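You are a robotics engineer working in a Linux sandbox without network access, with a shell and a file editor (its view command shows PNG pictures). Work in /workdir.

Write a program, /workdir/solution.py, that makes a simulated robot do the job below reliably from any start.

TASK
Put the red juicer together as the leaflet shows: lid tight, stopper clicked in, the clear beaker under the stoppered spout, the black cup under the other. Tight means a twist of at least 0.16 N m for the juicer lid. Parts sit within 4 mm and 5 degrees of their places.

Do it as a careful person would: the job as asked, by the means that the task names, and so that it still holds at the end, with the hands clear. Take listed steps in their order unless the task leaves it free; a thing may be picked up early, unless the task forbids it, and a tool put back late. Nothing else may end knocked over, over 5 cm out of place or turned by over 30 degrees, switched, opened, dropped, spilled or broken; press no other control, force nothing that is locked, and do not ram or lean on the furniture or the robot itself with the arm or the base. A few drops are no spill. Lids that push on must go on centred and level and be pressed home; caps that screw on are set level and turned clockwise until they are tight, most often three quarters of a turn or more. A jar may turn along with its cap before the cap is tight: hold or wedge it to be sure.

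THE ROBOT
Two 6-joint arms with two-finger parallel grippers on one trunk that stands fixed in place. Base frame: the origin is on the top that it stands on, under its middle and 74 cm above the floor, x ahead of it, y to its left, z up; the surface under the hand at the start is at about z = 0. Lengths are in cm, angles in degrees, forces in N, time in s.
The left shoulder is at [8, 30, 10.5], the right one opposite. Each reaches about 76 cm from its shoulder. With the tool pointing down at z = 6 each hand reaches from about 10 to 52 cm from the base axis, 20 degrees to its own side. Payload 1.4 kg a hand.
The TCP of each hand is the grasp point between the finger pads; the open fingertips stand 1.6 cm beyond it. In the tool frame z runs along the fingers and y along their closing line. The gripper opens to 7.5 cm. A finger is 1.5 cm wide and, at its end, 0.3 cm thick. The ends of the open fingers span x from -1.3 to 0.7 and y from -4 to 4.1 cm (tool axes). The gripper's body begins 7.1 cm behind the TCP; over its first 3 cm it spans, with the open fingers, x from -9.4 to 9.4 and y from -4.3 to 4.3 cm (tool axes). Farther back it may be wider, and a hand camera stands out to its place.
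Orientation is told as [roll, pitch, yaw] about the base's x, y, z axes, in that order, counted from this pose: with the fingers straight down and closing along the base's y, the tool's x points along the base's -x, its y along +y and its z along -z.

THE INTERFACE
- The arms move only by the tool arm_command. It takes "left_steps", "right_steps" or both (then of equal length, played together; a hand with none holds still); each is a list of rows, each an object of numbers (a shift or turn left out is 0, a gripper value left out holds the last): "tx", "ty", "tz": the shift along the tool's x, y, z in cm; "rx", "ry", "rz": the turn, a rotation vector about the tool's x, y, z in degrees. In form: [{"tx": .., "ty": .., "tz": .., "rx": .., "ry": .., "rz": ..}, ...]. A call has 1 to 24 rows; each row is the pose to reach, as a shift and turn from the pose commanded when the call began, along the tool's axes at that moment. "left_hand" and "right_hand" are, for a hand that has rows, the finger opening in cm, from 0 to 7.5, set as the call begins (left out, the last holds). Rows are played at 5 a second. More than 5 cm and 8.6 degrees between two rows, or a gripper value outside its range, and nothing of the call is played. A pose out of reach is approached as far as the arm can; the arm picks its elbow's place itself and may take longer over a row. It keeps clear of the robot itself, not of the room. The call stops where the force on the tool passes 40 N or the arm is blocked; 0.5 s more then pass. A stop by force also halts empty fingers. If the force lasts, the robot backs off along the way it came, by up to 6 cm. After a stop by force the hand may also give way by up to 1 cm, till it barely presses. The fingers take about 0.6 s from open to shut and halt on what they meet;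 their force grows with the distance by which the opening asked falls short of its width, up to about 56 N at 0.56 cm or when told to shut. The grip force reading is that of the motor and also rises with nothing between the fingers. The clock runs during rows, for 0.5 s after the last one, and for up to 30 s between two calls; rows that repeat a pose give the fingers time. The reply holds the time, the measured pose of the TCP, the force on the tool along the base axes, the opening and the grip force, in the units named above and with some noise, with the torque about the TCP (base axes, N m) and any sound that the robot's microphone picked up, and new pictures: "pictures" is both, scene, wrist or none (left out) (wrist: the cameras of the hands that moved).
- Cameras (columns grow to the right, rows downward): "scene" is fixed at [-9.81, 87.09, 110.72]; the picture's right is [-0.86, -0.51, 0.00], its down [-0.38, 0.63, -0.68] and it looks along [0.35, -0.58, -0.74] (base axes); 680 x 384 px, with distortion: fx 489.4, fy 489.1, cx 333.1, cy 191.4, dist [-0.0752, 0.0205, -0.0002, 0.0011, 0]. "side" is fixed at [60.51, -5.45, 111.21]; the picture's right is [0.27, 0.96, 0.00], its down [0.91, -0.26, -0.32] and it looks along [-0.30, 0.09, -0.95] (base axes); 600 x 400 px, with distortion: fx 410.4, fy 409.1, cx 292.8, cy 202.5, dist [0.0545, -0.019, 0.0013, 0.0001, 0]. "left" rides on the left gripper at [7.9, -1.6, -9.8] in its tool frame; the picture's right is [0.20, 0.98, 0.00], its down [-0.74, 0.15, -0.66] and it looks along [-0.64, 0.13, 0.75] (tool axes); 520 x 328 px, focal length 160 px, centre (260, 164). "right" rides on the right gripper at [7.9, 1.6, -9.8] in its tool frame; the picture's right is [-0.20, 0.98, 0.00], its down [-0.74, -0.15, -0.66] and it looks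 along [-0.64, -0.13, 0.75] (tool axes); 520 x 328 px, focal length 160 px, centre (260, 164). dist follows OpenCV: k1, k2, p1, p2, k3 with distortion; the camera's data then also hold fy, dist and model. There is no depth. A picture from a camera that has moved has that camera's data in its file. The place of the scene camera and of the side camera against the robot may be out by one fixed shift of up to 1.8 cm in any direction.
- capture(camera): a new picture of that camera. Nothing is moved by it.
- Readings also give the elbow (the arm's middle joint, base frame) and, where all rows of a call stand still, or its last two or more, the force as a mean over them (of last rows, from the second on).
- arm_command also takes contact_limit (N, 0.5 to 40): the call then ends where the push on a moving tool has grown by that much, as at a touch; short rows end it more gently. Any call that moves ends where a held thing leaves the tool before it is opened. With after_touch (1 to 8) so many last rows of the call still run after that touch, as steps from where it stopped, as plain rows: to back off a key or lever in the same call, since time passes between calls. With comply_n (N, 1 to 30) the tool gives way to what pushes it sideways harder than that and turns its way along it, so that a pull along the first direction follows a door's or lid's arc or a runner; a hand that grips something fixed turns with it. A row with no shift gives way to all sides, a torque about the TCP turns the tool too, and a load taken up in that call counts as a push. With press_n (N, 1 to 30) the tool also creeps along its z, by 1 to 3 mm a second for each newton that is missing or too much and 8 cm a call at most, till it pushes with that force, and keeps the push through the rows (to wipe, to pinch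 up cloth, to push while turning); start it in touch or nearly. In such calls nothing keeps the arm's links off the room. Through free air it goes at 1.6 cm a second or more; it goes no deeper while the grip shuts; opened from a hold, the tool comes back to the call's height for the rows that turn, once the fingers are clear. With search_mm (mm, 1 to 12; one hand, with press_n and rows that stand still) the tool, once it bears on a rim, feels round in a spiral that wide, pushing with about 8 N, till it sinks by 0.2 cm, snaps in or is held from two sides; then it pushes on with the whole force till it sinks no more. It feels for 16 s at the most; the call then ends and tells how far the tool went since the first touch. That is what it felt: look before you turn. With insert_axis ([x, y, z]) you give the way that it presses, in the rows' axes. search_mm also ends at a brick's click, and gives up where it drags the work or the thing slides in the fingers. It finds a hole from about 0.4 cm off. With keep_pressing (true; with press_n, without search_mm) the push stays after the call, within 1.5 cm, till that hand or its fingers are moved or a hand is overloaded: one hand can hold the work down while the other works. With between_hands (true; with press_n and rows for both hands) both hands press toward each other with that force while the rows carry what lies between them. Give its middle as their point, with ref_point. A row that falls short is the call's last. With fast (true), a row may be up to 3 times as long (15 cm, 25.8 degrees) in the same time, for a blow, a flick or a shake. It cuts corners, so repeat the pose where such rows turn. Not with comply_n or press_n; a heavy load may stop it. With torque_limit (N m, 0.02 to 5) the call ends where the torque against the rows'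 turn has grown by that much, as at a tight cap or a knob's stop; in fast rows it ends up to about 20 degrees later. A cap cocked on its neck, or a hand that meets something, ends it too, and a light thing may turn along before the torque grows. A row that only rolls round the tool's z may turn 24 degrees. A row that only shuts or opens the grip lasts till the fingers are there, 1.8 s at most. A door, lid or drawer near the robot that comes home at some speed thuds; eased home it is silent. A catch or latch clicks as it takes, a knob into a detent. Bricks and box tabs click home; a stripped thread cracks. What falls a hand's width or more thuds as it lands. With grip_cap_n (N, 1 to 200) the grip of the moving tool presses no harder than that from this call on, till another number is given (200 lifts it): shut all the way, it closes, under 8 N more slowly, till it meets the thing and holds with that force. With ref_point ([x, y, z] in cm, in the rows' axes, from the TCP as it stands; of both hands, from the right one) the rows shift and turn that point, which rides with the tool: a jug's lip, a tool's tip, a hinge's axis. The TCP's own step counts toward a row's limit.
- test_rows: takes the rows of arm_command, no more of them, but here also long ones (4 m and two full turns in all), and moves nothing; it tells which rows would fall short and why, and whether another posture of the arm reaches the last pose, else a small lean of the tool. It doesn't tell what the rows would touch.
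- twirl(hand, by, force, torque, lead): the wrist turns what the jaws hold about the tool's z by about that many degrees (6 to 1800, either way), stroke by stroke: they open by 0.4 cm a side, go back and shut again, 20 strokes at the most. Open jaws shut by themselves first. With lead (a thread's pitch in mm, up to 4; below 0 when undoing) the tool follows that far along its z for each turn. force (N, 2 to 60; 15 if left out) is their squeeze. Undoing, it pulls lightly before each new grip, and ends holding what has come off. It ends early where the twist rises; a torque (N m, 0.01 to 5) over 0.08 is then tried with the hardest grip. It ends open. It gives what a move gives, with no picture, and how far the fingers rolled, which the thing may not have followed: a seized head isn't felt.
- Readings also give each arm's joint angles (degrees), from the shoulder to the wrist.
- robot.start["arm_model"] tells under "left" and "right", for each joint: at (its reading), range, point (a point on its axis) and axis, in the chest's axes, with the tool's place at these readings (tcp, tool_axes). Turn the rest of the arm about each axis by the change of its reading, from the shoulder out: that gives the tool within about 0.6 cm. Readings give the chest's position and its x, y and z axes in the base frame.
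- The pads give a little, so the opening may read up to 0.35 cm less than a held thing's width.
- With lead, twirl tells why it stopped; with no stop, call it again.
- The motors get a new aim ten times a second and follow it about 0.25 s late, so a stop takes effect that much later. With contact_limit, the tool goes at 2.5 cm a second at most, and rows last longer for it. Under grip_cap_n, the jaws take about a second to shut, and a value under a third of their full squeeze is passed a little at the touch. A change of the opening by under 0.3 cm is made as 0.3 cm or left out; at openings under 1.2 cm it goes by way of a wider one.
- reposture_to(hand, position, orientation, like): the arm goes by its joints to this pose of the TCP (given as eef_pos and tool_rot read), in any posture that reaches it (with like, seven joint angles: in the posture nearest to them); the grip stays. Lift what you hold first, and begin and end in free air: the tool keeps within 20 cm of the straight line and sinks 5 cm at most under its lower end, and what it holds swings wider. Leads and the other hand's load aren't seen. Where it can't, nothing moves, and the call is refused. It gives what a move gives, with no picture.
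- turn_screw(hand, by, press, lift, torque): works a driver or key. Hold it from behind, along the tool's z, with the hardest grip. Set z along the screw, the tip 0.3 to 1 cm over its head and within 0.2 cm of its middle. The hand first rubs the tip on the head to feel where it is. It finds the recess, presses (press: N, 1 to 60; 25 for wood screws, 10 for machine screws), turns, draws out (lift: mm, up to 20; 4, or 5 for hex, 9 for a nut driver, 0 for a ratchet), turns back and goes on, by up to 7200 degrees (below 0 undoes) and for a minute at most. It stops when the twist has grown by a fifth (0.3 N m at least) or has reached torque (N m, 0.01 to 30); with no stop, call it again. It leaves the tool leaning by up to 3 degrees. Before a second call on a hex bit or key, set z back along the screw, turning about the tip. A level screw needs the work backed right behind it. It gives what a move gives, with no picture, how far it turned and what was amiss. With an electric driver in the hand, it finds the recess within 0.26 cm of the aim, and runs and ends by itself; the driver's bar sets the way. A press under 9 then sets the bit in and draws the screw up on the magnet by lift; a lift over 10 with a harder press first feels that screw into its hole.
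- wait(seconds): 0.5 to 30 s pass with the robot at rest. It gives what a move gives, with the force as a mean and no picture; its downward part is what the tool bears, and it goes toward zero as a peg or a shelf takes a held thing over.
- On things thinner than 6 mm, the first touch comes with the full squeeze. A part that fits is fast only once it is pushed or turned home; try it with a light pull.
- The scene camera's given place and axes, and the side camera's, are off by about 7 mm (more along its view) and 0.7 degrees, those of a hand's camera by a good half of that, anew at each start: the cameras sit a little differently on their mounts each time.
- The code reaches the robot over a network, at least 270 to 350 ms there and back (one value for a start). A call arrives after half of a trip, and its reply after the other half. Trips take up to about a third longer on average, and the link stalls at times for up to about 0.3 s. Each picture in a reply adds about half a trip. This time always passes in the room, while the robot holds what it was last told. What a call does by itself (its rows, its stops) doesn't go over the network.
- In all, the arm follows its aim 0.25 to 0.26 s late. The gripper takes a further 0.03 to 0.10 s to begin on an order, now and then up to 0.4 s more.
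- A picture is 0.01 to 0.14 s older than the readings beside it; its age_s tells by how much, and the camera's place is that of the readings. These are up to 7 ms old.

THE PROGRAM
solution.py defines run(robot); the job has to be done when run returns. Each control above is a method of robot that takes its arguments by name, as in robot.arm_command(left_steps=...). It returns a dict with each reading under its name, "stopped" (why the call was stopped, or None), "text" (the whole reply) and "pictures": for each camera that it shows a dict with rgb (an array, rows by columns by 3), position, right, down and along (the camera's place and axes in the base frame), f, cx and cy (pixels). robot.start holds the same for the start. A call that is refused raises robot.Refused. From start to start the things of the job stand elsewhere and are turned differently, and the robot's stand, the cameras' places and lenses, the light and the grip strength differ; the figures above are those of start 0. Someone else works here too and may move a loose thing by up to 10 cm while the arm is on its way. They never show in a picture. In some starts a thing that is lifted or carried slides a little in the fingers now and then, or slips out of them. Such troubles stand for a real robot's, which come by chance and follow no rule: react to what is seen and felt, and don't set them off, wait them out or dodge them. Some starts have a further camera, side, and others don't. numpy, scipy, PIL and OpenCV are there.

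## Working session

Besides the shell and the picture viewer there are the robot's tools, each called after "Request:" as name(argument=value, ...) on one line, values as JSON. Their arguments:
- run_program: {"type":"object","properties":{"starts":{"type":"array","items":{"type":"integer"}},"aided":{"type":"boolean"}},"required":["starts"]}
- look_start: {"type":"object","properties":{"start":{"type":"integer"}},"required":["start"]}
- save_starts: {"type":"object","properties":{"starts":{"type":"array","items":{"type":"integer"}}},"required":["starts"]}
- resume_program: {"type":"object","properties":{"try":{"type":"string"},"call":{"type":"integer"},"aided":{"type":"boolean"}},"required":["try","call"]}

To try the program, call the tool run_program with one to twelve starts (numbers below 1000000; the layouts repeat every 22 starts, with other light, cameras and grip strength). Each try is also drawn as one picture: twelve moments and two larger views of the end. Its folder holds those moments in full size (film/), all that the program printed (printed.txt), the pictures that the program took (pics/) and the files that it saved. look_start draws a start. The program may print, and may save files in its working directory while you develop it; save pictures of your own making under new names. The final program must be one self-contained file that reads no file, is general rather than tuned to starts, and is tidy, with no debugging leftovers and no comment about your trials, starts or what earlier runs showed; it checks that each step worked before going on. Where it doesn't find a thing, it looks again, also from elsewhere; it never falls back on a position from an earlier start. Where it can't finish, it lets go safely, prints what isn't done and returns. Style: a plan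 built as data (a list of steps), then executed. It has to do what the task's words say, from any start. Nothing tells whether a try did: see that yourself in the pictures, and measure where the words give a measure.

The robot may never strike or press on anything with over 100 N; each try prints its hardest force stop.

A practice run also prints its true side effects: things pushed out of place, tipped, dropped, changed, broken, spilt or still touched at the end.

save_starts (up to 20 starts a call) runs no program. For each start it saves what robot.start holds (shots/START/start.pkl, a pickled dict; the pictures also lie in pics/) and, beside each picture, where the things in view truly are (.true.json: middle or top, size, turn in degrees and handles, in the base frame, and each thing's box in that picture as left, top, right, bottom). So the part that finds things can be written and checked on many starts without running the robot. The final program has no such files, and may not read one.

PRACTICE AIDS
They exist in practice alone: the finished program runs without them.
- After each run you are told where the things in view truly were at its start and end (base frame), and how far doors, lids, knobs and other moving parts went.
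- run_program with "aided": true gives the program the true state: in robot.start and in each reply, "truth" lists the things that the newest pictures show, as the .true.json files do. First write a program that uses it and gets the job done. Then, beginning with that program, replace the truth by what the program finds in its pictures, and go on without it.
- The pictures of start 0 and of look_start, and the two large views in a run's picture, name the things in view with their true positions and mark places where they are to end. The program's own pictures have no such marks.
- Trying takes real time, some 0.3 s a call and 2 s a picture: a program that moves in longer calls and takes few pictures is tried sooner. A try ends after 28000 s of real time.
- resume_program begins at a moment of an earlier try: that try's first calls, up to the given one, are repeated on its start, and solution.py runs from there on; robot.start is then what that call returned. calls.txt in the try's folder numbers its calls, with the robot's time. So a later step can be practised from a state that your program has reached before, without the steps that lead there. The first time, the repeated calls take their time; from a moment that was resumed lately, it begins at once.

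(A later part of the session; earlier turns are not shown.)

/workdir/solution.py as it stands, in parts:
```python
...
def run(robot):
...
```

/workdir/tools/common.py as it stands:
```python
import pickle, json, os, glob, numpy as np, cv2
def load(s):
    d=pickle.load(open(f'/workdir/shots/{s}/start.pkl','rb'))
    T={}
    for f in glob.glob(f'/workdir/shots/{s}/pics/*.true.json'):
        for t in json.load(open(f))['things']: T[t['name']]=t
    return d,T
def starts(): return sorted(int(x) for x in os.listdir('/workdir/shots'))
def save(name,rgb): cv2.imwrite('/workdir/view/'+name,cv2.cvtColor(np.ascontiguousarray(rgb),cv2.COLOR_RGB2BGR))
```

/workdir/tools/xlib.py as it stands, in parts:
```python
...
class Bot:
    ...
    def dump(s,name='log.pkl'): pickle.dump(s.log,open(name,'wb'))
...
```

View /workdir/view/a.png

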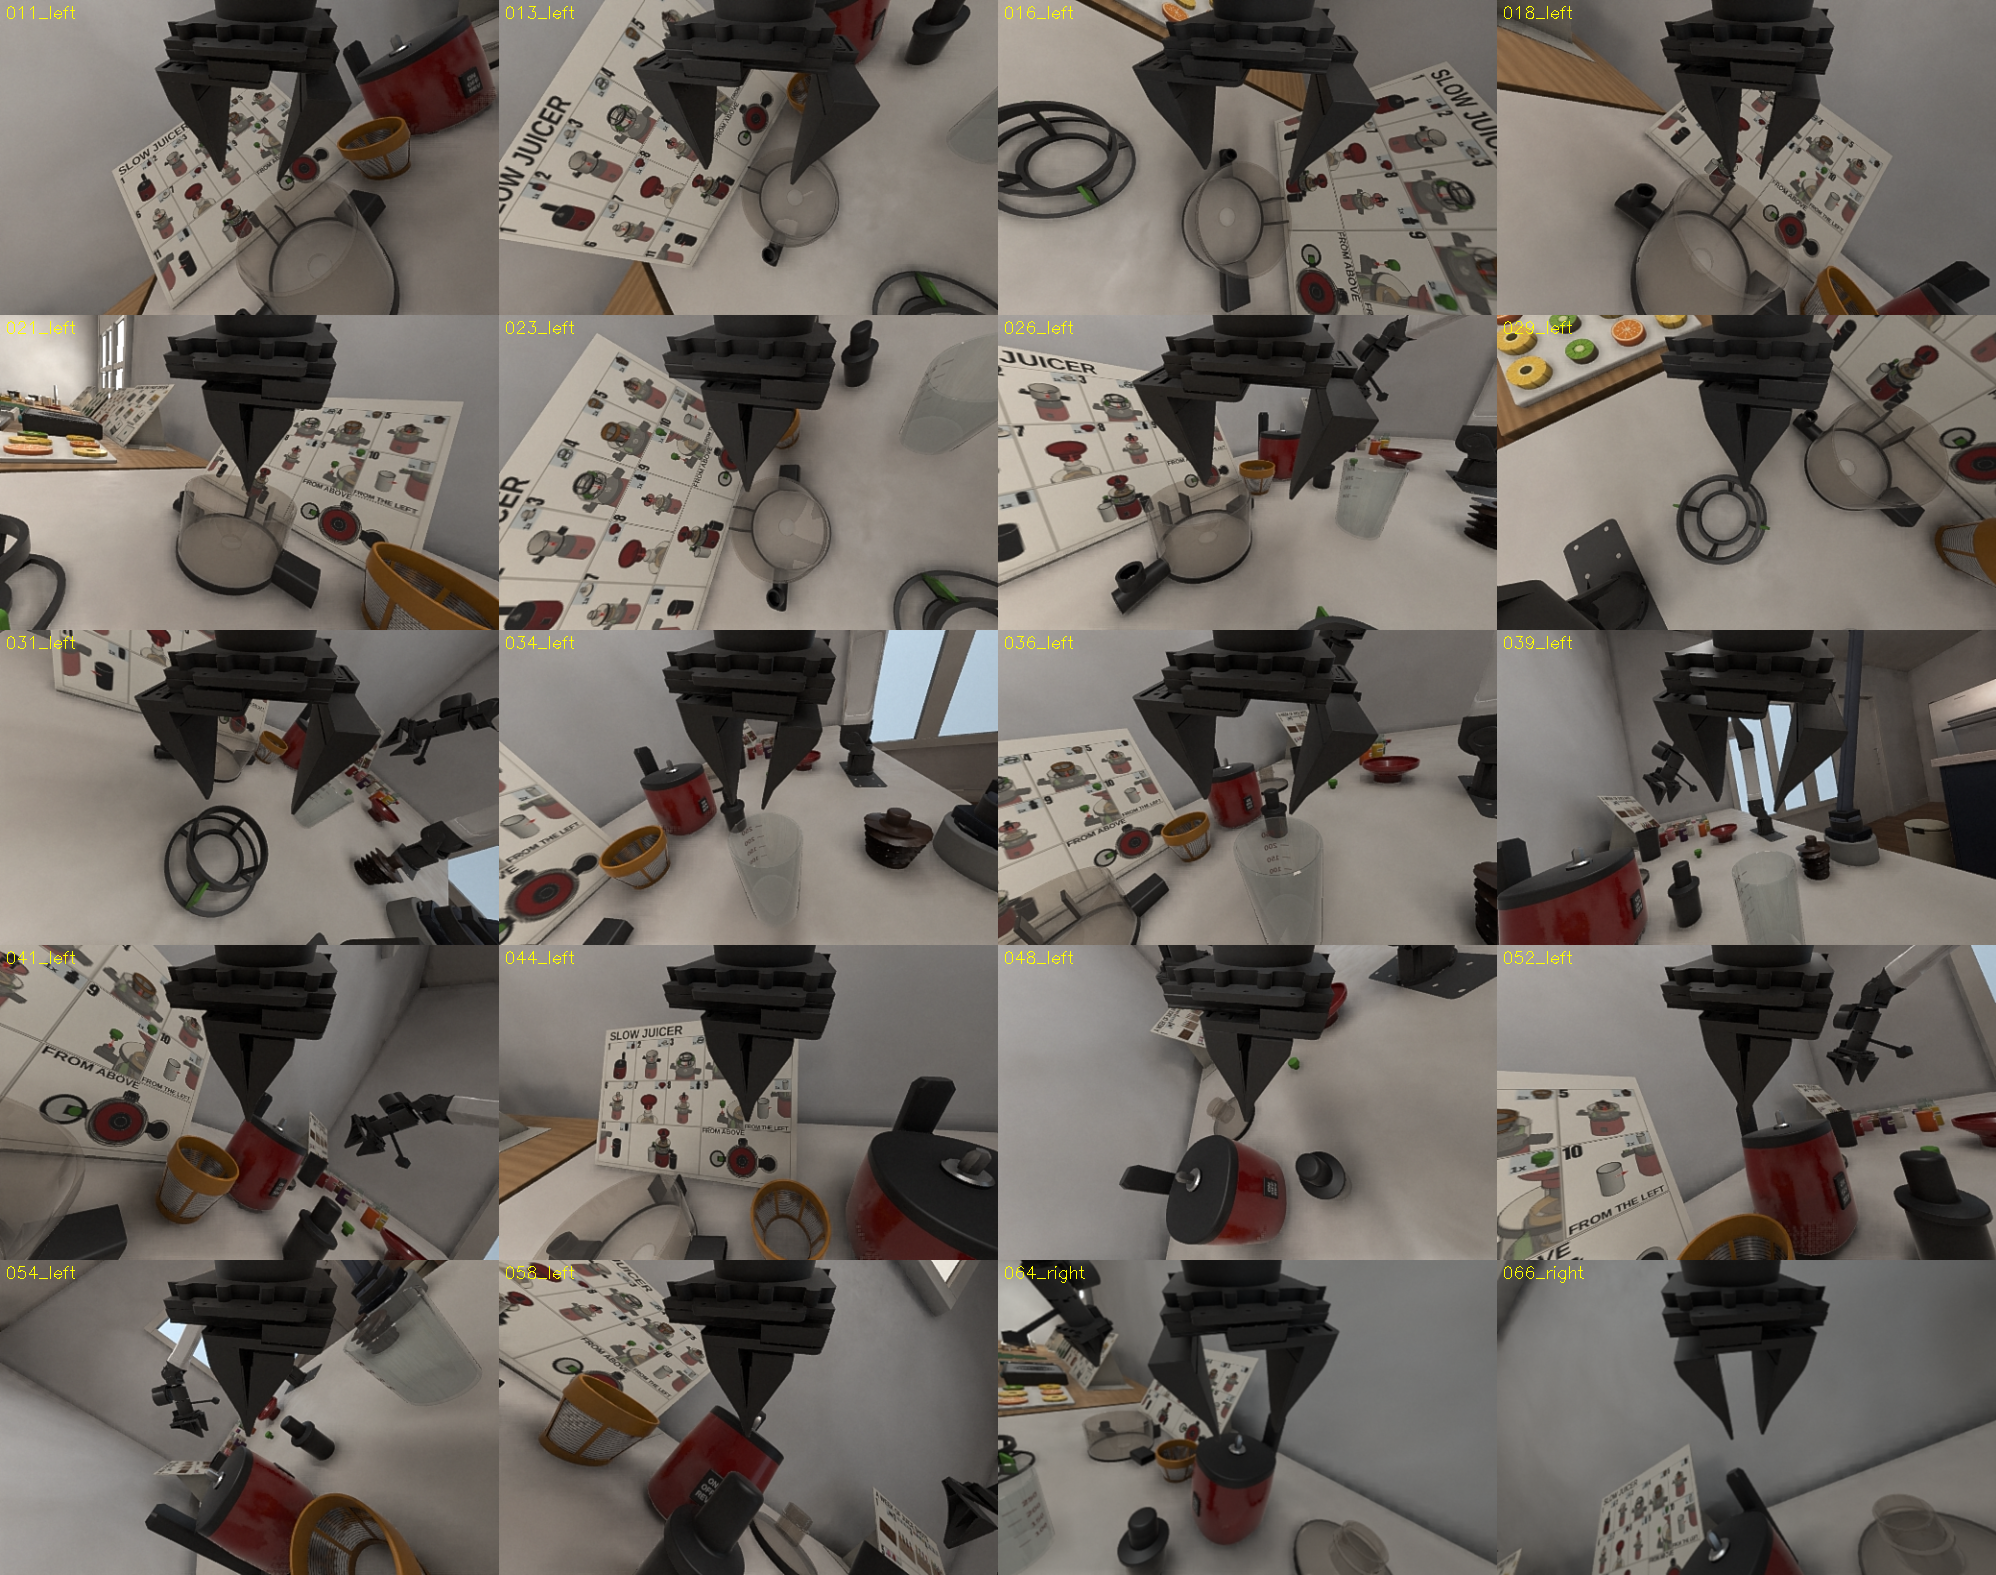

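```bash
mkdir -p /workdir/src; cd /workdir/src; cat > geometry.py <<'EOF'
import numpy as np
from scipy.spatial import ConvexHull
from scipy.spatial.transform import Rotation
# --- cut ---

# ----------------------------------------------------------------------------------------
# Poses and solids.  Lengths are in cm; a pose is a 4 x 4 matrix.
# ----------------------------------------------------------------------------------------

UP = np.array([0.0, 0.0, 1.0])
TOOL_DOWN = np.diag([-1.0, 1.0, -1.0])


def rotation(vector):
    """The matrix of a rotation vector in radians."""
    return Rotation.from_rotvec(vector).as_matrix()


def turn_of(matrix):
    """The rotation vector, in radians, of a rotation matrix or pose."""
    return Rotation.from_matrix(matrix[..., :3, :3]).as_rotvec()


def about_z(degrees):
    return rotation(UP * np.radians(degrees))


def pose(position=(0, 0, 0), axes=np.eye(3)):
    result = np.eye(4)
    result[:3, :3], result[:3, 3] = axes, position
    return result


def standing(x, y, z=0.0, yaw=0.0):
    return pose((x, y, z), about_z(yaw))


def inverse(frame):
    return pose(-frame[:3, :3].T @ frame[:3, 3], frame[:3, :3].T)


def apply(frame, points):
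    return np.asarray(points) @ frame[:3, :3].T + frame[:3, 3]


def nudged(frame, twist):
    """The pose shifted by twist[:3] and turned about its origin by twist[3:], in world axes."""
    return pose(frame[:3, 3] + twist[:3], rotation(twist[3:]) @ frame[:3, :3])


def twist_between(start, end):
    return np.r_[end[:3, 3] - start[:3, 3], turn_of(end[:3, :3] @ start[:3, :3].T)]


def shifted(frame, shift):
    return pose(frame[:3, 3] + shift, frame[:3, :3])


def yaw_of(frame):
    return np.degrees(np.arctan2(frame[1, 0] - frame[0, 1], frame[0, 0] + frame[1, 1]))


def tilt_of(frame):
    return np.degrees(np.arccos(np.clip(frame[2, 2], -1, 1)))


def wrapped(degrees, period=360):
    return (degrees + period / 2) % period - period / 2


def unit(vectors):
    return vectors / np.maximum(np.linalg.norm(vectors, axis=-1, keepdims=True), 1e-9)


def along_lines(starts, ends, spacing):
    """Points spread over line segments, and the direction of the segment at each."""
    counts = np.round(np.linalg.norm(ends - starts, axis=1) / spacing + 0.25).astype(int)
    line = np.repeat(np.arange(len(counts)), counts)
    share = (np.arange(len(line)) - (np.cumsum(counts) - counts)[line] + 0.5) / counts[line]
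    spans = (ends - starts)[line]
    return starts[line] + share[:, None] * spans, unit(spans)


class Lathe:
    """A surface of revolution about the z axis of a frame, from (radius, height) pairs."""

    def __init__(self, paint, *profile, frame=np.eye(4), exact=True):
        self.paint, self.frame, self.exact = paint, frame, exact
        self.profile = np.array(profile, float)
        self.r0, self.z0 = self.profile[:-1].T
        self.dr, self.dz = np.diff(self.profile, axis=0).T
        self.dz = np.where(np.abs(self.dz) < 1e-3, 1e-3, self.dz)
        self.slope = self.dr / self.dz
        turns = np.radians(np.arange(0, 360, 15))
        self.corners = apply(frame, [(r * np.cos(a), r * np.sin(a), z) for r, z in profile for a in turns])

    def hits(self, eye, rays):
        """Distances along the rays to each crossing, one column for each possible one."""
        eye, rays = apply(inverse(self.frame), eye), rays @ self.frame[:3, :3]
        radius, growth = self.r0 + self.slope * (eye[2] - self.z0), rays[:, 2:] * self.slope
        a = (rays[:, :2] ** 2).sum(1, keepdims=True) - growth ** 2
        b = (rays[:, :2] @ eye[:2])[:, None] - radius * growth
        with np.errstate(invalid="ignore", divide="ignore"):
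            root = np.sqrt(b * b - a * (eye[:2] @ eye[:2] - radius ** 2))
            reach = np.stack([(-b - root) / a, (-b + root) / a], axis=1)
            share = (eye[2] + reach * rays[:, 2, None, None] - self.z0) / self.dz
            reach = np.where((share >= 0) & (share <= 1) & (reach > 0), reach, np.inf)
        return reach.reshape(len(rays), 2 * len(self.dz))

    def outline(self, eye, spacing):
        """Points and tangents of the rims, and of the flanks as seen from the eye."""
        eye = apply(inverse(self.frame), eye)
        points, tangents = [], []
        for radius, height in np.unique(self.profile[self.profile[:, 0] > 0], axis=0):
            count = max(8, int(2 * np.pi * radius / spacing))
            turns = (np.arange(count) + 0.5) * 2 * np.pi / count
            cos, sin = np.cos(turns), np.sin(turns)
            points.append(np.c_[radius * cos, radius * sin, np.full(count, height)])
            tangents.append(np.c_[-sin, cos, np.zeros(count)])
        cosine = (self.r0 + self.slope * (eye[2] - self.z0)) / max(np.hypot(*eye[:2]), 1e-6)
        seen = np.abs(cosine) < 1
        for side in (-1, 1):
            turns = np.arctan2(eye[1], eye[0]) + side * np.arccos(cosine[seen])
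            ends = [np.c_[r * np.cos(turns), r * np.sin(turns), z]
                    for r, z in (self.profile[:-1][seen].T, self.profile[1:][seen].T)]
            flank = along_lines(*ends, spacing)
            points.append(flank[0])
            tangents.append(flank[1])
        return apply(self.frame, np.vstack(points)), np.vstack(tangents) @ self.frame[:3, :3].T


class Hull:
    """The convex hull of some points."""

    def __init__(self, paint, corners, exact=True):
        self.paint, self.corners, self.exact = paint, np.array(corners, float), exact
        hull = ConvexHull(self.corners)
        self.facets, self.planes = hull.equations, np.unique(hull.equations.round(7), axis=0)
        self.edges = np.array([(facet, other, *np.delete(hull.simplices[facet], k))
                               for facet, others in enumerate(hull.neighbors)
                               for k, other in enumerate(others) if facet < other])

    def hits(self, eye, rays):
        rate = rays @ self.planes[:, :3].T
        reach = -(self.planes[:, :3] @ eye + self.planes[:, 3]) / np.where(rate == 0, 1e-12, rate)
        enter = np.where(rate < 0, reach, -np.inf).max(1)
        leave = np.where(rate >= 0, reach, np.inf).min(1)
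        return np.where((enter < leave) & (enter > 0), enter, np.inf)[:, None]

    def outline(self, eye, spacing):
        facing = self.facets[:, :3] @ eye + self.facets[:, 3] > 0
        edges = self.edges[facing[self.edges[:, 0]] != facing[self.edges[:, 1]]]
        return along_lines(self.corners[edges[:, 2]], self.corners[edges[:, 3]], spacing)


def box(paint, xs, ys, zs, yaw=0, exact=True):
    corners = np.array([(x, y, z) for x in xs for y in ys for z in zs], float)
    return Hull(paint, corners @ about_z(yaw).T, exact)


def rounded_prism(paint, power, *profile):
    """A solid whose sections are superellipses, from (half width, height) pairs."""
    turns = np.radians(np.arange(0, 360, 10))
    ring = np.c_[np.cos(turns), np.sin(turns)]
    ring /= ((np.abs(ring) ** power).sum(1) ** (1 / power))[:, None]
    return Hull(paint, [(*(half * point), z) for half, z in profile for point in ring])
EOF
cat > /workdir/tools/models0.py <<'EOF'
import sys; sys.path.insert(0,'/workdir/src')
from geometry import *
BLACK=(.26,.27,.28,1);RED=(.58,.13,.14,1);ORANGE=(.8,.5,.17,1);GREEN=(.38,.65,.22,1);BROWN=(.3,.24,.22,1);STEEL=(.7,.72,.75,1)
SMOKE=(.7,.68,.66,.14);FROST=(.85,.92,.95,.25);MESH=(.6,.6,.6,.5)
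SIDEWAYS=lambda z:pose((0,0,z),rotation([0,-np.pi/2,0]))
M={
'cup':[Lathe(BLACK,(0,0),(3.1,0),(3.5,10.5),(3.3,10.5))],
'beaker':[Lathe(FROST,(0,0),(3.1,0),(3.5,10.5))],
'hopper':[Lathe(RED,(1.9,0),(2.3,0),(2.5,2.2),(5.5,4.2),(5.5,5.2),(5.3,5.2),(1.9,2.2),(1.9,0))],
'strainer':[Lathe(ORANGE,(3.8,5.2),(4.1,5.2),(4.1,6.4),(3.8,6.4),(3.8,5.2)),Lathe(ORANGE,(2.3,0),(2.6,0),(2.7,.8),(2.3,.8),(2.3,0)),Lathe(MESH,(2.5,.8),(3.8,5.2),exact=False)],
'wiper':[Lathe(BLACK,(5.5,0),(5.9,0),(5.9,.4),(5.5,.4),(5.5,0)),Lathe(BLACK,(2.8,0),(3.2,0),(3.2,.8),(2.8,.8),(2.8,0)),Lathe(BLACK,(3.8,4.2),(4.1,4.2),(4.1,5),(3.8,5),(3.8,4.2))],
'pusher':[Lathe(BLACK,(0,0),(1.85,0),(1.85,5.4),(2.45,5.4),(2.45,5.8),(1.2,5.8),(1.2,9),(0,9))],
'stopper':[Lathe(GREEN,(0,0),(.6,0),(.6,1.1),(1.15,1.1),(1.15,2.5),(0,2.5))],
'auger':[Lathe(BROWN,(0,0),(2.1,0),(3.1,5.4),(1.1,6),(1.1,7.4),(0,7.4))],
'lid':[Lathe(BLACK,(6.6,0),(6.85,0),(6.85,.8),(6.6,.8),(6.6,0)),Lathe(SMOKE,(6.6,.8),(6.6,1.2),(2.3,3),(2.3,7.5))],
'drum':[Lathe(BLACK,(6.0,0),(6.3,0),(6.3,.7),(6.0,.7),(6.0,0)),Lathe(SMOKE,(6.2,.7),(6.2,7.5)),Lathe(BLACK,(0,6.2),(1,6.2),(1,10.9),(0,10.9),frame=SIDEWAYS(1.2)),Lathe(BLACK,(.9,2),(.9,3.6),(0,3.6),frame=standing(-9.4,0)),box(BLACK,(6.2,10.2),(-1.4,1.4),(0,2.3)),box(BLACK,(1.3,1.6),(6.1,8.7),(2,5)),box(BLACK,(-1.6,-1.3),(6.1,8.7),(2,5))],
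'base':[rounded_prism(RED,2.6,(6.2,.3),(6.1,11.)),rounded_prism(BLACK,2.6,(6.1,11),(6.1,12.3)),box(BLACK,(-1.2,1.2),(6.8,9.6),(0,18)),Lathe(STEEL,(1.5,12.3),(1.5,12.6),(.5,12.6),(.5,14.3),(0,14.6),exact=False)],
}
NAMES={'juicer base':'base','juicer drum':'drum','wiper frame':'wiper','juicer strainer':'strainer','auger':'auger','hopper':'hopper','pusher':'pusher','juice beaker':'beaker','pulp cup':'cup','juicer lid':'lid','spout stopper':'stopper'}
OFF={'base':(0,1.7),'drum':(-.35,1.2)}
def true_poses(truth):
    out={}
    for t in truth:
        n=NAMES.get(t['name'])
        if n and t['tilt']<3:
            T=standing(*t['centre'][:2],t['foot_top_z'][0],t['yaw']); out[n]=T@standing(*-np.array(OFF.get(n,(0,0))))
    return out
EOF
cd /workdir/tools; cat > fit0.py <<'EOF'
from common import *
from models0 import *
import kin, time
from scipy import ndimage as ndi
np.set_printoptions(precision=2,suppress=True,linewidth=170)
class View:
    def __init__(s,p,cam,width=7.5):
        s.rgb=p['rgb'];s.name=cam;s.f=p['f'];s.c=np.array([p['cx']-.5,p['cy']-.5])
        u,_,v=np.linalg.svd(np.array([p['right'],p['down'],p['along']]).T)
        s.T0=pose(p['position'],u@v);s.T=s.T0.copy();s.width=width
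        im=s.rgb.astype(np.float32); H,W=im.shape[:2]
        s.mask=np.zeros((H,W),np.uint8)
        dark=(cv2.GaussianBlur(im,(0,0),1).max(2)<0.55*np.percentile(im[:,:,1],70))
        k=width/7.5
        poly=np.array([(150,0),(150-15*k,55),(175-42*k,75),(205-35*k,125),(255-47*k,184),(265+47*k,198),(310+95*k,115),(355+25*k,60),(365,0)])
        if cam=='right': poly[:,0]=520-poly[:,0]
        poly=[520,328]-poly
        cv2.fillPoly(s.mask,[np.int32(poly)],1)
        ok=(s.mask==0)&(im.max(2)-im.min(2)<0.25*im.max(2))
        lum=im.mean(2); ok&=lum>np.percentile(lum[ok],50)
        s.white=np.median(im[ok],0); s.im=cv2.GaussianBlur(im/s.white,(0,0),0.7)
        g=s.im[:,:,2]; gx=cv2.Sobel(g,5,1,0)/8;gy=cv2.Sobel(g,5,0,1)/8
        mag=np.hypot(gx,gy);ang=np.arctan2(gy,gx); s.E=[]
        for k in range(16):
            e=(mag>0.04)&(np.cos(ang-k*np.pi/8)>0.9)
            s.E.append(cv2.distanceTransform((~e).astype(np.uint8),cv2.DIST_L2,3))
        s.E=np.array(s.E)
    def proj(s,X,T=None):
        T=s.T if T is None else T
        Y=(X-T[:3,3])@T[:3,:3]; return Y[:,:2]/np.maximum(Y[:,2:],1e-3)*s.f+s.c,Y[:,2]
    def rays(s,u): return unit(np.c_[(u-s.c)/s.f,np.ones(len(u))])@s.T[:3,:3].T
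def shade(things,eye,rays):
    D=[];P=[]
    for n,T in things.items():
        e=apply(inverse(T),eye);r=rays@T[:3,:3]
        C=np.vstack([p.corners for p in M[n]]);c=(C.min(0)+C.max(0))/2;rad=np.linalg.norm(C-c,axis=1).max()+.1
        near=np.linalg.norm(np.cross(r,c-e),axis=1)<rad
        if not near.any(): continue
        for p in M[n]:
            h=np.sort(p.hits(e,r[near]),axis=1)[:,:1 if p.paint[3]==1 else 4]
            d=np.full((len(r),h.shape[1]),np.inf);d[near]=h;D.append(d);P+=[p.paint]*h.shape[1]
    if not D: return np.ones((len(rays),3))
    D=np.hstack(D);P=np.array(P);o=np.argsort(D,1)[:,:8]
    al=np.where(np.isfinite(np.take_along_axis(D,o,1)),P[o,3],0);tr=np.cumprod(np.c_[np.ones(len(D)),1-al],1)
    return ((al*tr[:,:-1])[:,:,None]*P[o,:3]).sum(1)+tr[:,-1:]
def samples(v,things,px=4):
    X=[];Tn=[];own=[]
    for n,T in things.items():
        d=np.linalg.norm(T[:3,3]+3*UP-v.T[:3,3])
        for k,p in enumerate(M[n]):
            if not p.exact: continue
            x,t=p.outline(apply(inverse(T),v.T[:3,3]),px*d/v.f)
            X.append(apply(T,x));Tn.append(t@T[:3,:3].T);own+=[(n,k)]*len(x)
    X=np.vstack(X);Tn=np.vstack(Tn);own=np.array(own,object)
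    u,z=v.proj(X);H,W=v.mask.shape
    ok=(z>2)&(u[:,0]>2)&(u[:,0]<W-3)&(u[:,1]>2)&(u[:,1]<H-3)
    ok[ok]=v.mask[np.int32(u[ok,1]),np.int32(u[ok,0])]==0
    X,Tn,own,u=X[ok],Tn[ok],own[ok],u[ok]
    t=unit(v.proj(X+.01*Tn)[0]-u);n=np.c_[-t[:,1],t[:,0]]
    c=shade(things,v.T[:3,3],v.rays(np.vstack([u-.03*n,u+.03*n])));a,b=c[:len(u)],c[len(u):]
    flip=(b-a).sum(1)<0;n[flip]*=-1;d=np.where(flip[:,None],a-b,b-a)
    ok=np.linalg.norm(d,axis=1)>0.05
    return X[ok],u[ok],n[ok],d[ok],own[ok]
def dudx(v,X):
    R=v.T[:3,:3];Y=(X-v.T[:3,3])@R;z=Y[:,2]
    A=np.zeros((len(X),2,3));A[:,0,0]=A[:,1,1]=v.f/z;A[:,:,2]=-v.f*Y[:,:2]/z[:,None]**2
    return A@R.T
def measure(v,u,n,d,R):
    ts=np.arange(-R-1,R+1.01,.5);P=(u[:,None]+ts[None,:,None]*n[:,None]).astype(np.float32)
    I=cv2.remap(v.im,P[...,0],P[...,1],cv2.INTER_CUBIC,borderMode=cv2.BORDER_REPLICATE)
    c=np.linalg.norm(d,axis=1);I=(I*unit(d)[:,None]).sum(2);g=(I[:,2:]-I[:,:-2]);ts=ts[1:-1]
    pk=(g[:,1:-1]>=g[:,2:])&(g[:,1:-1]>g[:,:-2]);sc=np.where(pk,np.minimum(g[:,1:-1]/(0.15*c[:,None]),1)*np.exp(-.5*(ts[1:-1]/(.6*R))**2),0)
    k=sc.argmax(1)+1;i=np.arange(len(u));a,b,e=g[i,k-1],g[i,k],g[i,k+1]
    off=ts[k]+.25*(a-e)/np.minimum(a-2*b+e,-1e-9)
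    w=np.clip(b/(0.15*c),0,1)**2*np.minimum(c/.5,1)*(sc.max(1)>.05)
    return np.where(w>0,off,0),w
def coarse(v,things,sig,rng):
    X,u,n,d,own=samples(v,things,6);ok=d[:,2]>.3;X,u,n=X[ok],u[ok],n[ok]
    if len(X)<20: return
    A=dudx(v,X);J=-np.concatenate([A,np.cross((X-v.T[:3,3])[:,None],A)],2)
    k=np.int32(np.round(np.arctan2(n[:,1],n[:,0])/(np.pi/8)))%16;H,W=v.mask.shape
    pts=rng.normal(size=(3000,6))*sig
    for s in (6,5,4,3,3,2,2,1.5):
        U=u[None]+(pts@J.reshape(-1,6).T).reshape(len(pts),-1,2)
        D=v.E[k[None],np.clip(np.int32(U[...,1]+.5),0,H-1),np.clip(np.int32(U[...,0]+.5),0,W-1)]
        sc=np.exp(-D/s).mean(1)-.003*((pts/sig)**2).sum(1);el=pts[np.argsort(-sc)[:30]]
        pts=np.vstack([el,el[rng.integers(0,30,800)]+.5*(el[rng.integers(0,30,800)]-el[rng.integers(0,30,800)])+rng.normal(size=(800,6))*sig*.03*s/2])
    v.T=nudged(v.T,el[0])
def fine(v,things,sig,Rs=(5,4,3,2,2)):
    for R in Rs:
        X,u,n,d,own=samples(v,things)
        if len(X)<20: return 0,0
        off,w=measure(v,u,n,d,R);G=np.einsum('ni,nij->nj',n,dudx(v,X));J=-np.c_[G,np.cross(X-v.T[:3,3],G)]
        x=np.zeros(6);x0=twist_between(v.T,v.T0)
        for it in range(5):
            r=off-J@x;ww=w/(1+(r/(R/4))**2)*.3
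            Hs=J.T@(J*ww[:,None])+np.diag(1/sig**2);x=np.linalg.solve(Hs,J.T@(ww*off)+x0/sig**2)
        v.T=nudged(v.T,x)
    v.cov=np.linalg.inv(Hs)
    return np.mean((np.abs(r)<1)&(w>0)),len(X)
def draw(v,things,sc=1.5,gam=.7):
    im=cv2.resize((255*(v.rgb/255.)**gam).astype(np.uint8),None,fx=sc,fy=sc,interpolation=cv2.INTER_CUBIC)
    X,u,n,d,own=samples(v,things,5 if sc<3 else 3)
    for p in (u+.5)*sc-.5: cv2.circle(im,np.int32(p*4),3,(0,255,255),-1,cv2.LINE_AA,2)
    return np.ascontiguousarray(im[::-1,::-1])
def dataset(run,upto=999):
    L=pickle.load(open(f'/workdir/runs/{run}/log.pkl','rb'));out=[];last=None;T={}
    for n,kw,r,a,b in L[::-1]: T.update({k:x for k,x in true_poses(r.get('truth',[])).items() if k not in T})
    for i,(n,kw,r,a,b) in enumerate(L[:upto]):
        if 'left_eef_pos' in r: last=r
        T={**T,**true_poses(r.get('truth',[]))}
        for c,p in r['pictures'].items():
            if c in('left','right'):
                v=View(p,c,last[c+'_grip_width']);v.run=run;v.i=i;v.read=last;v.things=T;v.look=kw.get('look');out.append(v)
    return out
SIG=np.r_[[.8]*3,[np.radians(3)]*3]
if __name__=='__main__':
    rng=np.random.default_rng(0);V=dataset('006_start0')+dataset('006_start8')+dataset('005_start4',112)
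    for k,v in enumerate(V):
        t=time.time();coarse(v,v.things,SIG,rng);coarse(v,v.things,SIG/2,rng);v.q=fine(v,v.things,SIG);e=twist_between(v.T0,v.T)
        print(k,v.run[-1],v.name[0],'%.2f %d'%v.q,e[:3],np.degrees(e[3:]),end=' | ' if k%2==0 else '\n');del v.E
    pickle.dump(V,open('/tmp/V.pkl','wb'))
EOF
time python3 fit0.py
```

```text
0 0 l 0.44 541 [ 0.76  1.7  -0.56] [ 3.14  4.26 -2.52] | 1 0 l 0.56 336 [0.75 0.26 0.76] [ 3.63  4.   -3.51]
2 0 l 0.51 526 [ 0.67 -0.42 -1.14] [-0.32  4.62 -2.19] | 3 0 l 0.55 471 [ 0.8  -0.09 -0.92] [ 0.17  4.94 -1.67]
4 0 l 0.54 537 [ 0.53  0.66 -0.54] [ 3.21  7.   -1.31] | 5 0 l 0.50 483 [1.24 1.07 0.69] [ 3.54  4.05 -2.28]
6 0 l 0.63 448 [ 1.37  0.11 -0.63] [ 1.88  4.32 -2.96] | 7 0 l 0.47 630 [ 0.4   0.24 -0.04] [-4.14  2.27 -3.71]
8 0 l 0.66 390 [ 0.82  0.05 -0.11] [-1.7   2.07 -3.21] | 9 0 l 0.54 331 [1.09 0.82 0.46] [ 6.9   0.14 -1.57]
10 0 l 0.58 391 [0.9  1.4  0.06] [ 6.83  0.31 -1.41] | 11 0 l 0.60 258 [ 0.86  0.21 -0.51] [ 2.15  1.42 -1.57]
12 0 l 0.48 443 [ 0.65  0.09 -0.33] [ 3.15  2.65 -0.75] | 13 0 l 0.47 395 [-0.19  1.08 -0.38] [ 4.4   3.27 -2.16]
14 0 l 0.60 305 [0.77 0.67 0.81] [ 7.72 -0.84 -0.72] | 15 0 l 0.54 264 [ 1.18  1.07 -0.49] [ 6.16  3.06 -0.58]
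16 0 l 0.60 401 [ 1.53  0.23 -1.16] [ 4.11  1.43 -0.26] | 17 0 l 0.54 452 [ 1.4   1.07 -1.96] [7.38 1.5  0.16]
18 0 r 0.52 595 [-0.4   0.39  0.37] [-1.19 -0.78 -1.27] | 19 0 r 0.44 264 [-0.66 -0.32 -0.16] [ 0.54 -0.27 -0.98]
20 0 r 0.58 342 [-0.13  0.13  0.35] [ 0.37 -0.81 -0.39] | 21 0 r 0.50 519 [-0.46 -0.15  0.42] [-0.49  0.08 -1.04]
22 0 r 0.47 504 [-0.22  0.8   0.34] [-0.1   1.37 -1.81] | 23 0 r 0.48 280 [-0.04  0.74  0.47] [-0.81  0.23 -0.41]
24 0 r 0.48 368 [-0.33  0.83 -0.12] [-0.83  0.02 -1.79] | 25 0 r 0.53 612 [-0.33  0.17 -0.31] [ 0.07 -1.75 -0.97]
26 0 r 0.54 448 [-0.33 -0.1   0.7 ] [-2.15 -2.48 -0.93] | 27 0 r 0.54 277 [-0.44  0.27  0.44] [-0.1  -1.65 -0.77]
28 0 r 0.46 529 [-0.11 -0.36  0.35] [-2.23  0.53 -0.22] | 29 0 r 0.57 250 [-0.22 -0.18  0.33] [-1.5  -1.05 -0.28]
30 0 r 0.54 313 [-0.33  0.19  0.1 ] [-0.49  0.65 -0.66] | 31 0 r 0.54 308 [-0.1   0.22 -0.08] [-0.85 -1.4  -0.02]
32 0 r 0.71 259 [-0.29  0.51  0.  ] [-2.43 -0.26  0.07] | 33 0 r 0.57 460 [-1.   -0.33  0.  ] [-0.47  0.34 -1.35]
34 0 r 0.95 64 [-0.22  0.31  0.62] [0.32 0.01 0.11] | 35 8 l 0.56 252 [0.19 0.34 0.39] [-0.57 -1.21  1.44]
36 8 l 0.53 481 [-0.65  0.9  -0.64] [-3.34 -1.36  0.25] | 37 8 l 0.58 346 [-0.85 -0.18 -0.04] [-2.    0.54 -0.14]
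38 8 l 0.56 275 [-0.92 -0.27 -0.22] [-2.33 -0.36  0.74] | 39 8 l 0.53 576 [-0.79  0.6  -0.42] [-0.87  0.05  1.27]
40 8 l 0.51 540 [-0.34  0.33 -0.44] [-1.56  1.23 -0.16] | 41 8 l 0.49 398 [-1.07 -0.18  0.16] [-0.89  0.82 -0.04]
42 8 l 0.55 364 [-0.08 -0.69 -0.14] [-1.08 -1.8   1.5 ] | 43 8 l 0.50 530 [-0.78 -0.16 -0.41] [-2.45 -0.3   0.92]
44 8 l 0.56 643 [-0.05  0.32 -0.08] [-1.5   1.03  0.23] | 45 8 l 0.61 401 [-0.67 -0.33  0.03] [-1.12  2.25  0.84]
46 8 l 0.57 318 [-0.71  0.03  0.19] [-1.12  1.32  0.22] | 47 8 l 0.51 335 [-0.63 -0.25  0.3 ] [1.03 0.66 0.5 ]
48 8 l 0.58 412 [-0.65 -0.11 -0.55] [-0.5   1.54 -0.33] | 49 8 l 0.58 432 [-0.69 -0.32  0.32] [-1.13  0.72 -0.07]
50 8 l 0.63 425 [-0.85 -0.05 -0.01] [0.94 0.43 0.42] | 51 8 l 0.58 299 [-0.96  0.05  1.12] [-1.54 -1.99  0.48]
52 8 r 0.59 259 [0.06 0.77 0.44] [-0.66 -0.56  2.26] | 53 8 r 0.56 311 [-0.89  0.47  0.41] [ 0.48 -1.17  2.  ]
54 8 r 0.52 565 [0.   0.38 0.34] [-0.9  -1.86  2.24] | 55 8 r 0.52 347 [-0.16  0.22 -0.23] [-3.25 -1.94  0.9 ]
56 8 r 0.41 253 [ 0.13  0.11 -0.12] [-1.96 -1.32  0.29] | 57 8 r 0.60 398 [ 0.    0.15 -0.01] [0.37 0.21 2.65]
58 8 r 0.45 315 [0.1  0.08 0.2 ] [-1.09 -0.76  0.52] | 59 8 r 0.49 430 [-0.16  0.11  0.31] [-2.06 -2.2   1.47]
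60 8 r 0.54 522 [-0.31 -0.14  0.33] [-1.29 -3.15  1.75] | 61 8 r 0.59 266 [-0.48  0.24  0.73] [-0.14 -1.1   2.52]
62 8 r 0.51 592 [-0.23  0.06 -0.1 ] [-1.26 -3.46  1.99] | 63 8 r 0.66 301 [-0.39 -0.07  0.31] [-2.55 -1.03  2.42]
64 8 r 0.94 79 [-0.16 -0.45 -0.03] [-1.85 -0.65  0.4 ] | 65 8 r 0.76 76 [ 0.22 -0.26  0.49] [-0.9   0.9   0.53]
66 8 r 0.57 704 [-0.17  0.18 -0.19] [-0.2  -3.21  1.89] | 67 8 r 0.67 407 [-0.21  0.46  0.43] [ 1.13 -2.3   2.13]
68 4 l 0.42 229 [ 0.12  0.77 -0.01] [ 0.9   3.38 -0.63] | 69 4 l 0.51 253 [ 0.76 -0.41 -1.25] [ 1.15  1.26 -0.25]
70 4 l 0.37 500 [-0.64 -0.34 -0.03] [2.84 3.47 0.93] | 71 4 l 0.46 579 [-0.55 -0.33 -0.27] [2.56 4.09 0.9 ]
72 4 l 0.50 505 [-0.18  0.61 -1.  ] [-1.73  1.1  -3.95] | 73 4 l 0.44 567 [ 0.18  0.72 -0.55] [-1.57  2.91 -4.1 ]
74 4 l 0.48 477 [0.64 0.61 0.34] [ 3.69  1.59 -1.04] | 75 4 l 0.44 503 [0.54 0.75 0.16] [ 3.84  2.19 -0.62]
76 4 l 0.48 594 [ 0.36  0.86 -0.21] [ 3.92  1.88 -0.01] | 77 4 l 0.49 634 [ 0.37  0.84 -0.35] [4.03 2.37 0.58]
78 4 l 0.52 548 [0.4  0.63 0.24] [ 2.8   1.84 -1.36] | 79 4 l 0.58 637 [0.48 0.69 0.25] [ 3.11  2.61 -1.08]
80 4 l 0.64 314 [-0.52  0.99 -0.42] [3.82 1.32 0.46] | 81 4 l 0.62 248 [-0.53  1.03 -0.87] [3.57 1.42 1.04]
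82 4 r 0.45 475 [-0.39 -0.23 -0.35] [-1.16 -1.57  1.42] | 83 4 r 0.42 466 [-0.7  -0.58 -0.35] [-0.15 -2.29  0.65]
84 4 r 0.46 421 [-0.53 -0.6   0.21] [-0.5  -0.41  0.49] | 85 4 r 0.62 331 [-0.14  0.05  0.73] [-0.84 -0.5   0.59]
86 4 r 0.61 352 [-0.37 -0.22  0.43] [-0.72 -1.7   0.63] | 87 4 r 0.50 282 [-0.17  0.17  0.16] [ 0.91 -1.86  1.92]
88 4 r 0.56 309 [-0.05  0.27  0.42] [-0.3  -1.69  1.66] | 89 4 r 0.55 512 [-0.29  0.17  0.41] [ 0.07 -2.14 -0.03]
90 4 r 0.58 512 [-0.25 -0.02  0.37] [-0.02 -2.38 -0.07] | 91 4 r 0.51 275 [-0.64  0.77  0.42] [-0.39 -1.77  1.73]
92 4 r 0.50 317 [-0.55  0.46  0.66] [-0.55 -1.87  1.48] | 93 4 r 0.60 464 [-0.45  0.26  0.54] [-0.16 -2.16  0.26]
94 4 r 0.55 466 [-0.19  0.26  0.76] [-0.09 -1.87  0.07] | 
real	0m32.637s
user	0m48.228s
sys	0m3.046s
```

```bash
cd /workdir/tools; cat > rz.py <<'EOF'
from fit0 import *
import sys
V=pickle.load(open('/tmp/V.pkl','rb'))
def rzmap(name,rmax,zmax,maxd=24,S=40):
    rs=np.arange(0,rmax,1/S*2);zs=np.arange(-.5,zmax,1/S*2);acc=np.zeros((len(zs),len(rs)));cnt=acc+1e-3;fg=np.zeros_like(acc);fc=acc+1e-3
    R,Z=np.meshgrid(rs,zs)
    for v in V:
        T=v.things[name];e=apply(inverse(T),v.T[:3,3]);d=np.linalg.norm(e-[0,0,zmax/2])
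        if d>maxd: continue
        g=v.im.mean(2);gx=cv2.Sobel(g,5,1,0)/8;gy=cv2.Sobel(g,5,0,1)/8;valid=(v.mask==0).astype(np.float32)
        tab=(np.clip((v.im[:,:,2]-.45)/.2,0,1)).astype(np.float32)
        for a in np.arange(0,6.28,.15):
            X=apply(T,np.c_[R.ravel()*np.cos(a),R.ravel()*np.sin(a),Z.ravel()]);u,z=v.proj(X)
            t=unit(v.proj(X+.01*T[:3,:3]@[-np.sin(a),np.cos(a),0])[0]-u);u=np.float32(u).reshape(*R.shape,2);t=t.reshape(*R.shape,2)
            f=lambda I:cv2.remap(I,u[...,0],u[...,1],cv2.INTER_LINEAR)
            ok=f(valid)*(z.reshape(R.shape)>2)/d**2*100
            gn=np.abs(-f(gx)*t[...,1]+f(gy)*t[...,0]);gt=np.abs(f(gx)*t[...,0]+f(gy)*t[...,1])
            acc+=ok*np.tanh(np.maximum(gn-2*gt,0)/.04);cnt+=ok;fg+=ok*f(tab);fc+=ok
    m=acc/cnt;m=(m-m.min())/(np.percentile(m,99.9)-m.min());im=cv2.applyColorMap(np.uint8(255*np.clip(m,0,1)**1.5),cv2.COLORMAP_INFERNO)[...,::-1].copy()
    im=cv2.resize(im,None,fx=2,fy=2,interpolation=cv2.INTER_CUBIC)
    F=cv2.resize(fg/fc,None,fx=2,fy=2)
    for lv in (.02,): 
        cs,_=cv2.findContours(np.uint8(F<lv+F.min()),cv2.RETR_LIST,cv2.CHAIN_APPROX_NONE);cv2.drawContours(im,cs,-1,(0,255,255),1)
    for p in M[name]:
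        if isinstance(p,Lathe) and np.allclose(p.frame,np.eye(4)): cv2.polylines(im,[np.int32((p.profile+[0,.5])*S)],False,(0,255,0),1)
    im=np.ascontiguousarray(im[::-1])
    for z in range(0,int(zmax)+1):
        for r in range(0,int(rmax)+1): cv2.circle(im,(r*S,im.shape[0]-int((z+.5)*S)),1,(255,255,255),-1)
        cv2.putText(im,str(z),(3,im.shape[0]-int((z+.5)*S)-2),0,.35,(255,255,255),1)
    cv2.putText(im,name,(20,12),0,.5,(255,255,255),1)
    return im
def row(ims,W=None):
    H=max(i.shape[0] for i in ims);r=np.hstack([cv2.copyMakeBorder(i,H-i.shape[0],0,0,6,0) for i in ims])
    return r if W is None else cv2.copyMakeBorder(r,0,0,0,W-r.shape[1],0)
if __name__=='__main__':
    a=row([rzmap(*x) for x in [('cup',4.5,11.5),('beaker',4.5,11.5),('pusher',3.5,10),('auger',4,8.5),('stopper',2,3.5),('base',3,16,30),('strainer',5,7.5)]],1200)
    b=row([rzmap(*x) for x in [('hopper',6.3,6),('wiper',6.6,6),('lid',7.7,8.5),('drum',7.5,8.5)]],1200)
    save('a.png',cv2.resize(np.vstack([a,b]),None,fx=1.5,fy=1.5,interpolation=cv2.INTER_LINEAR))
EOF
time python3 rz.py
```

```text
real	0m58.267s
user	0m57.074s
sys	0m1.387s
```

View /workdir/view/a.png

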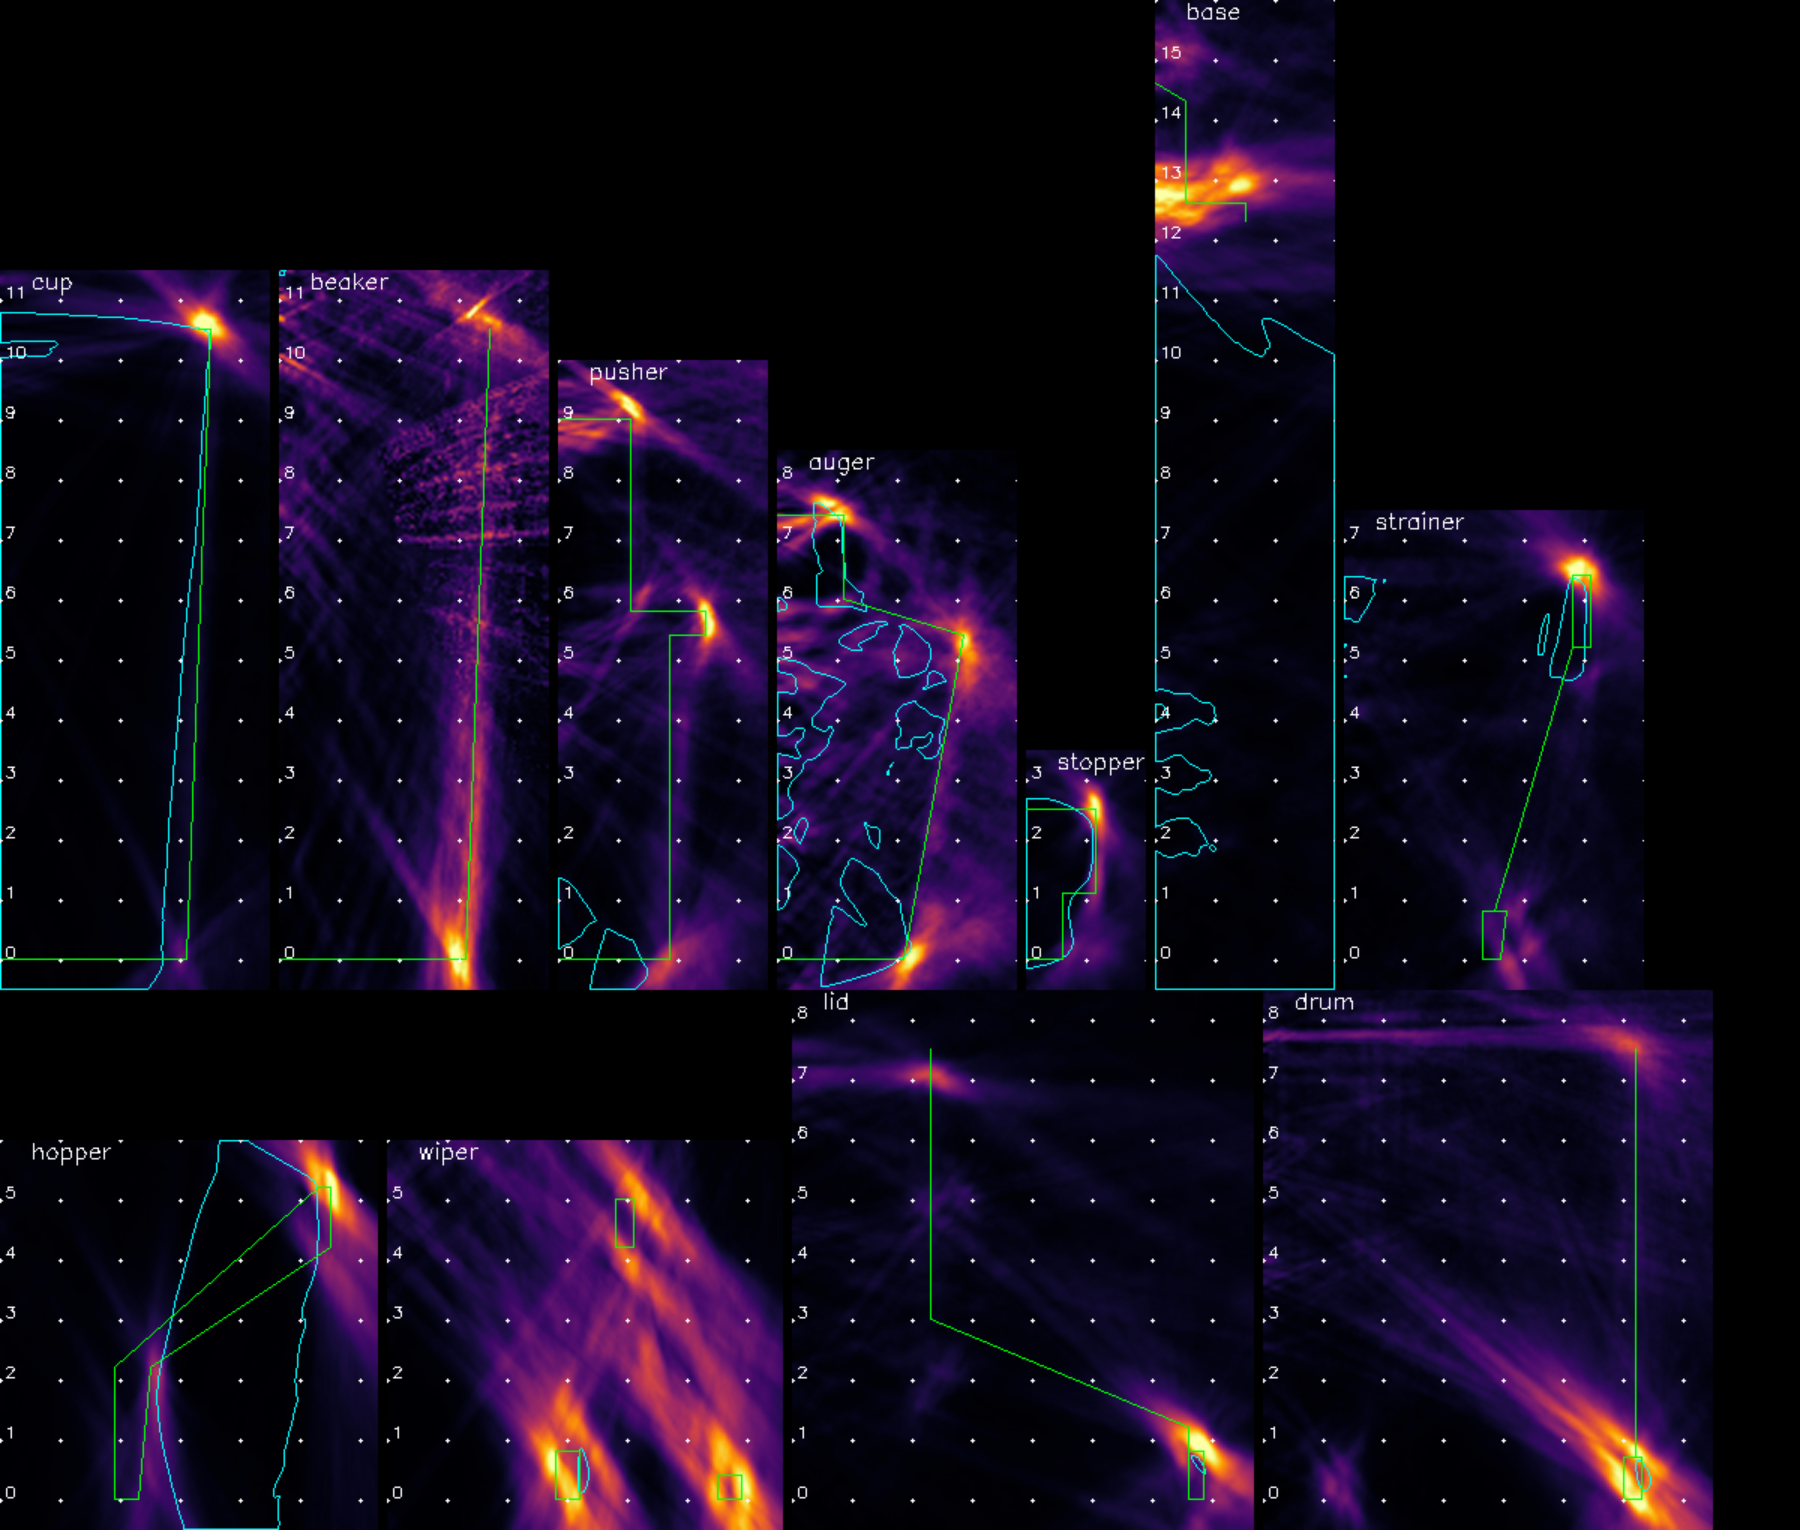

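```bash
cd /workdir/tools; cat > zoom.py <<'EOF'
from fit0 import *
import sys
def look(v,T,c,half,size=480,over=None,gam=.65):
    """virtual upright camera aimed at point c (in frame T)"""
    c=apply(T,c);e=v.T[:3,3];z=unit(c-e);x=unit(np.cross(z,UP));y=np.cross(z,x);d=np.linalg.norm(c-e)
    g=(np.arange(size)+.5)/size*2*half-half;X=c+g[None,:,None]*x+g[:,None,None]*y
    u=np.float32(v.proj(X.reshape(-1,3))[0]).reshape(size,size,2)
    im=cv2.remap(v.rgb,u[...,0],u[...,1],cv2.INTER_LANCZOS4);im=(255*np.clip(im/v.white/1.15,0,1)**gam).astype(np.uint8)
    if over:
        P=samples(v,over,2.5)[0]-e;P=P/(P@z)[:,None]*d
        for p in (np.c_[P@x,P@y]+half)/2/half*size-.5:
            if (np.abs(p)<2000).all(): cv2.circle(im,np.int32(p*4),2,(0,255,255),-1,cv2.LINE_AA,2)
    return im
def gallery(V,items,out,over=False,cols=4,size=480):
    ims=[]
    for name,c,half,ks in items:
        if isinstance(ks,int):
            sc=[]
            for k,v in enumerate(V):
                T=v.things[name];u,z=v.proj(apply(T,np.array(c)+np.array([[0,0,0],[1,0,0],[-1,0,0],[0,1,0],[0,-1,0],[0,0,.6]])*half*.6))
                ok=[z[i]>2 and 0<u[i,0]<519 and 0<u[i,1]<327 and not v.mask[int(u[i,1]),int(u[i,0])] for i in range(6)]
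                sc.append(np.linalg.norm(apply(T,c)-v.T[:3,3])+100*(not ok[0])+6*(6-sum(ok)))
            ks=np.argsort(sc)[:ks]
        for k in ks:
            im=look(V[k],V[k].things[name],c,half,size,V[k].things if over else None);cv2.putText(im,str(k),(4,16),0,.55,(255,255,0),1);ims.append(im)
    while len(ims)%cols: ims.append(ims[0]*0)
    save(out,np.vstack([np.hstack(ims[i:i+cols]) for i in range(0,len(ims),cols)]))
if __name__=='__main__':
    V=pickle.load(open('/tmp/V.pkl','rb'))
    gallery(V,[('base',(0,2,11),10,5),('drum',(0,0,3),11,5),('lid',(0,0,3),7.5,3),('hopper',(0,0,2.5),6.5,[72,73]+[]),('wiper',(0,0,2),7,3),('drum',(0,7,4),4,2)],'a.png',cols=5,size=400)
EOF
python3 zoom.py
```

```text
(no output)
```

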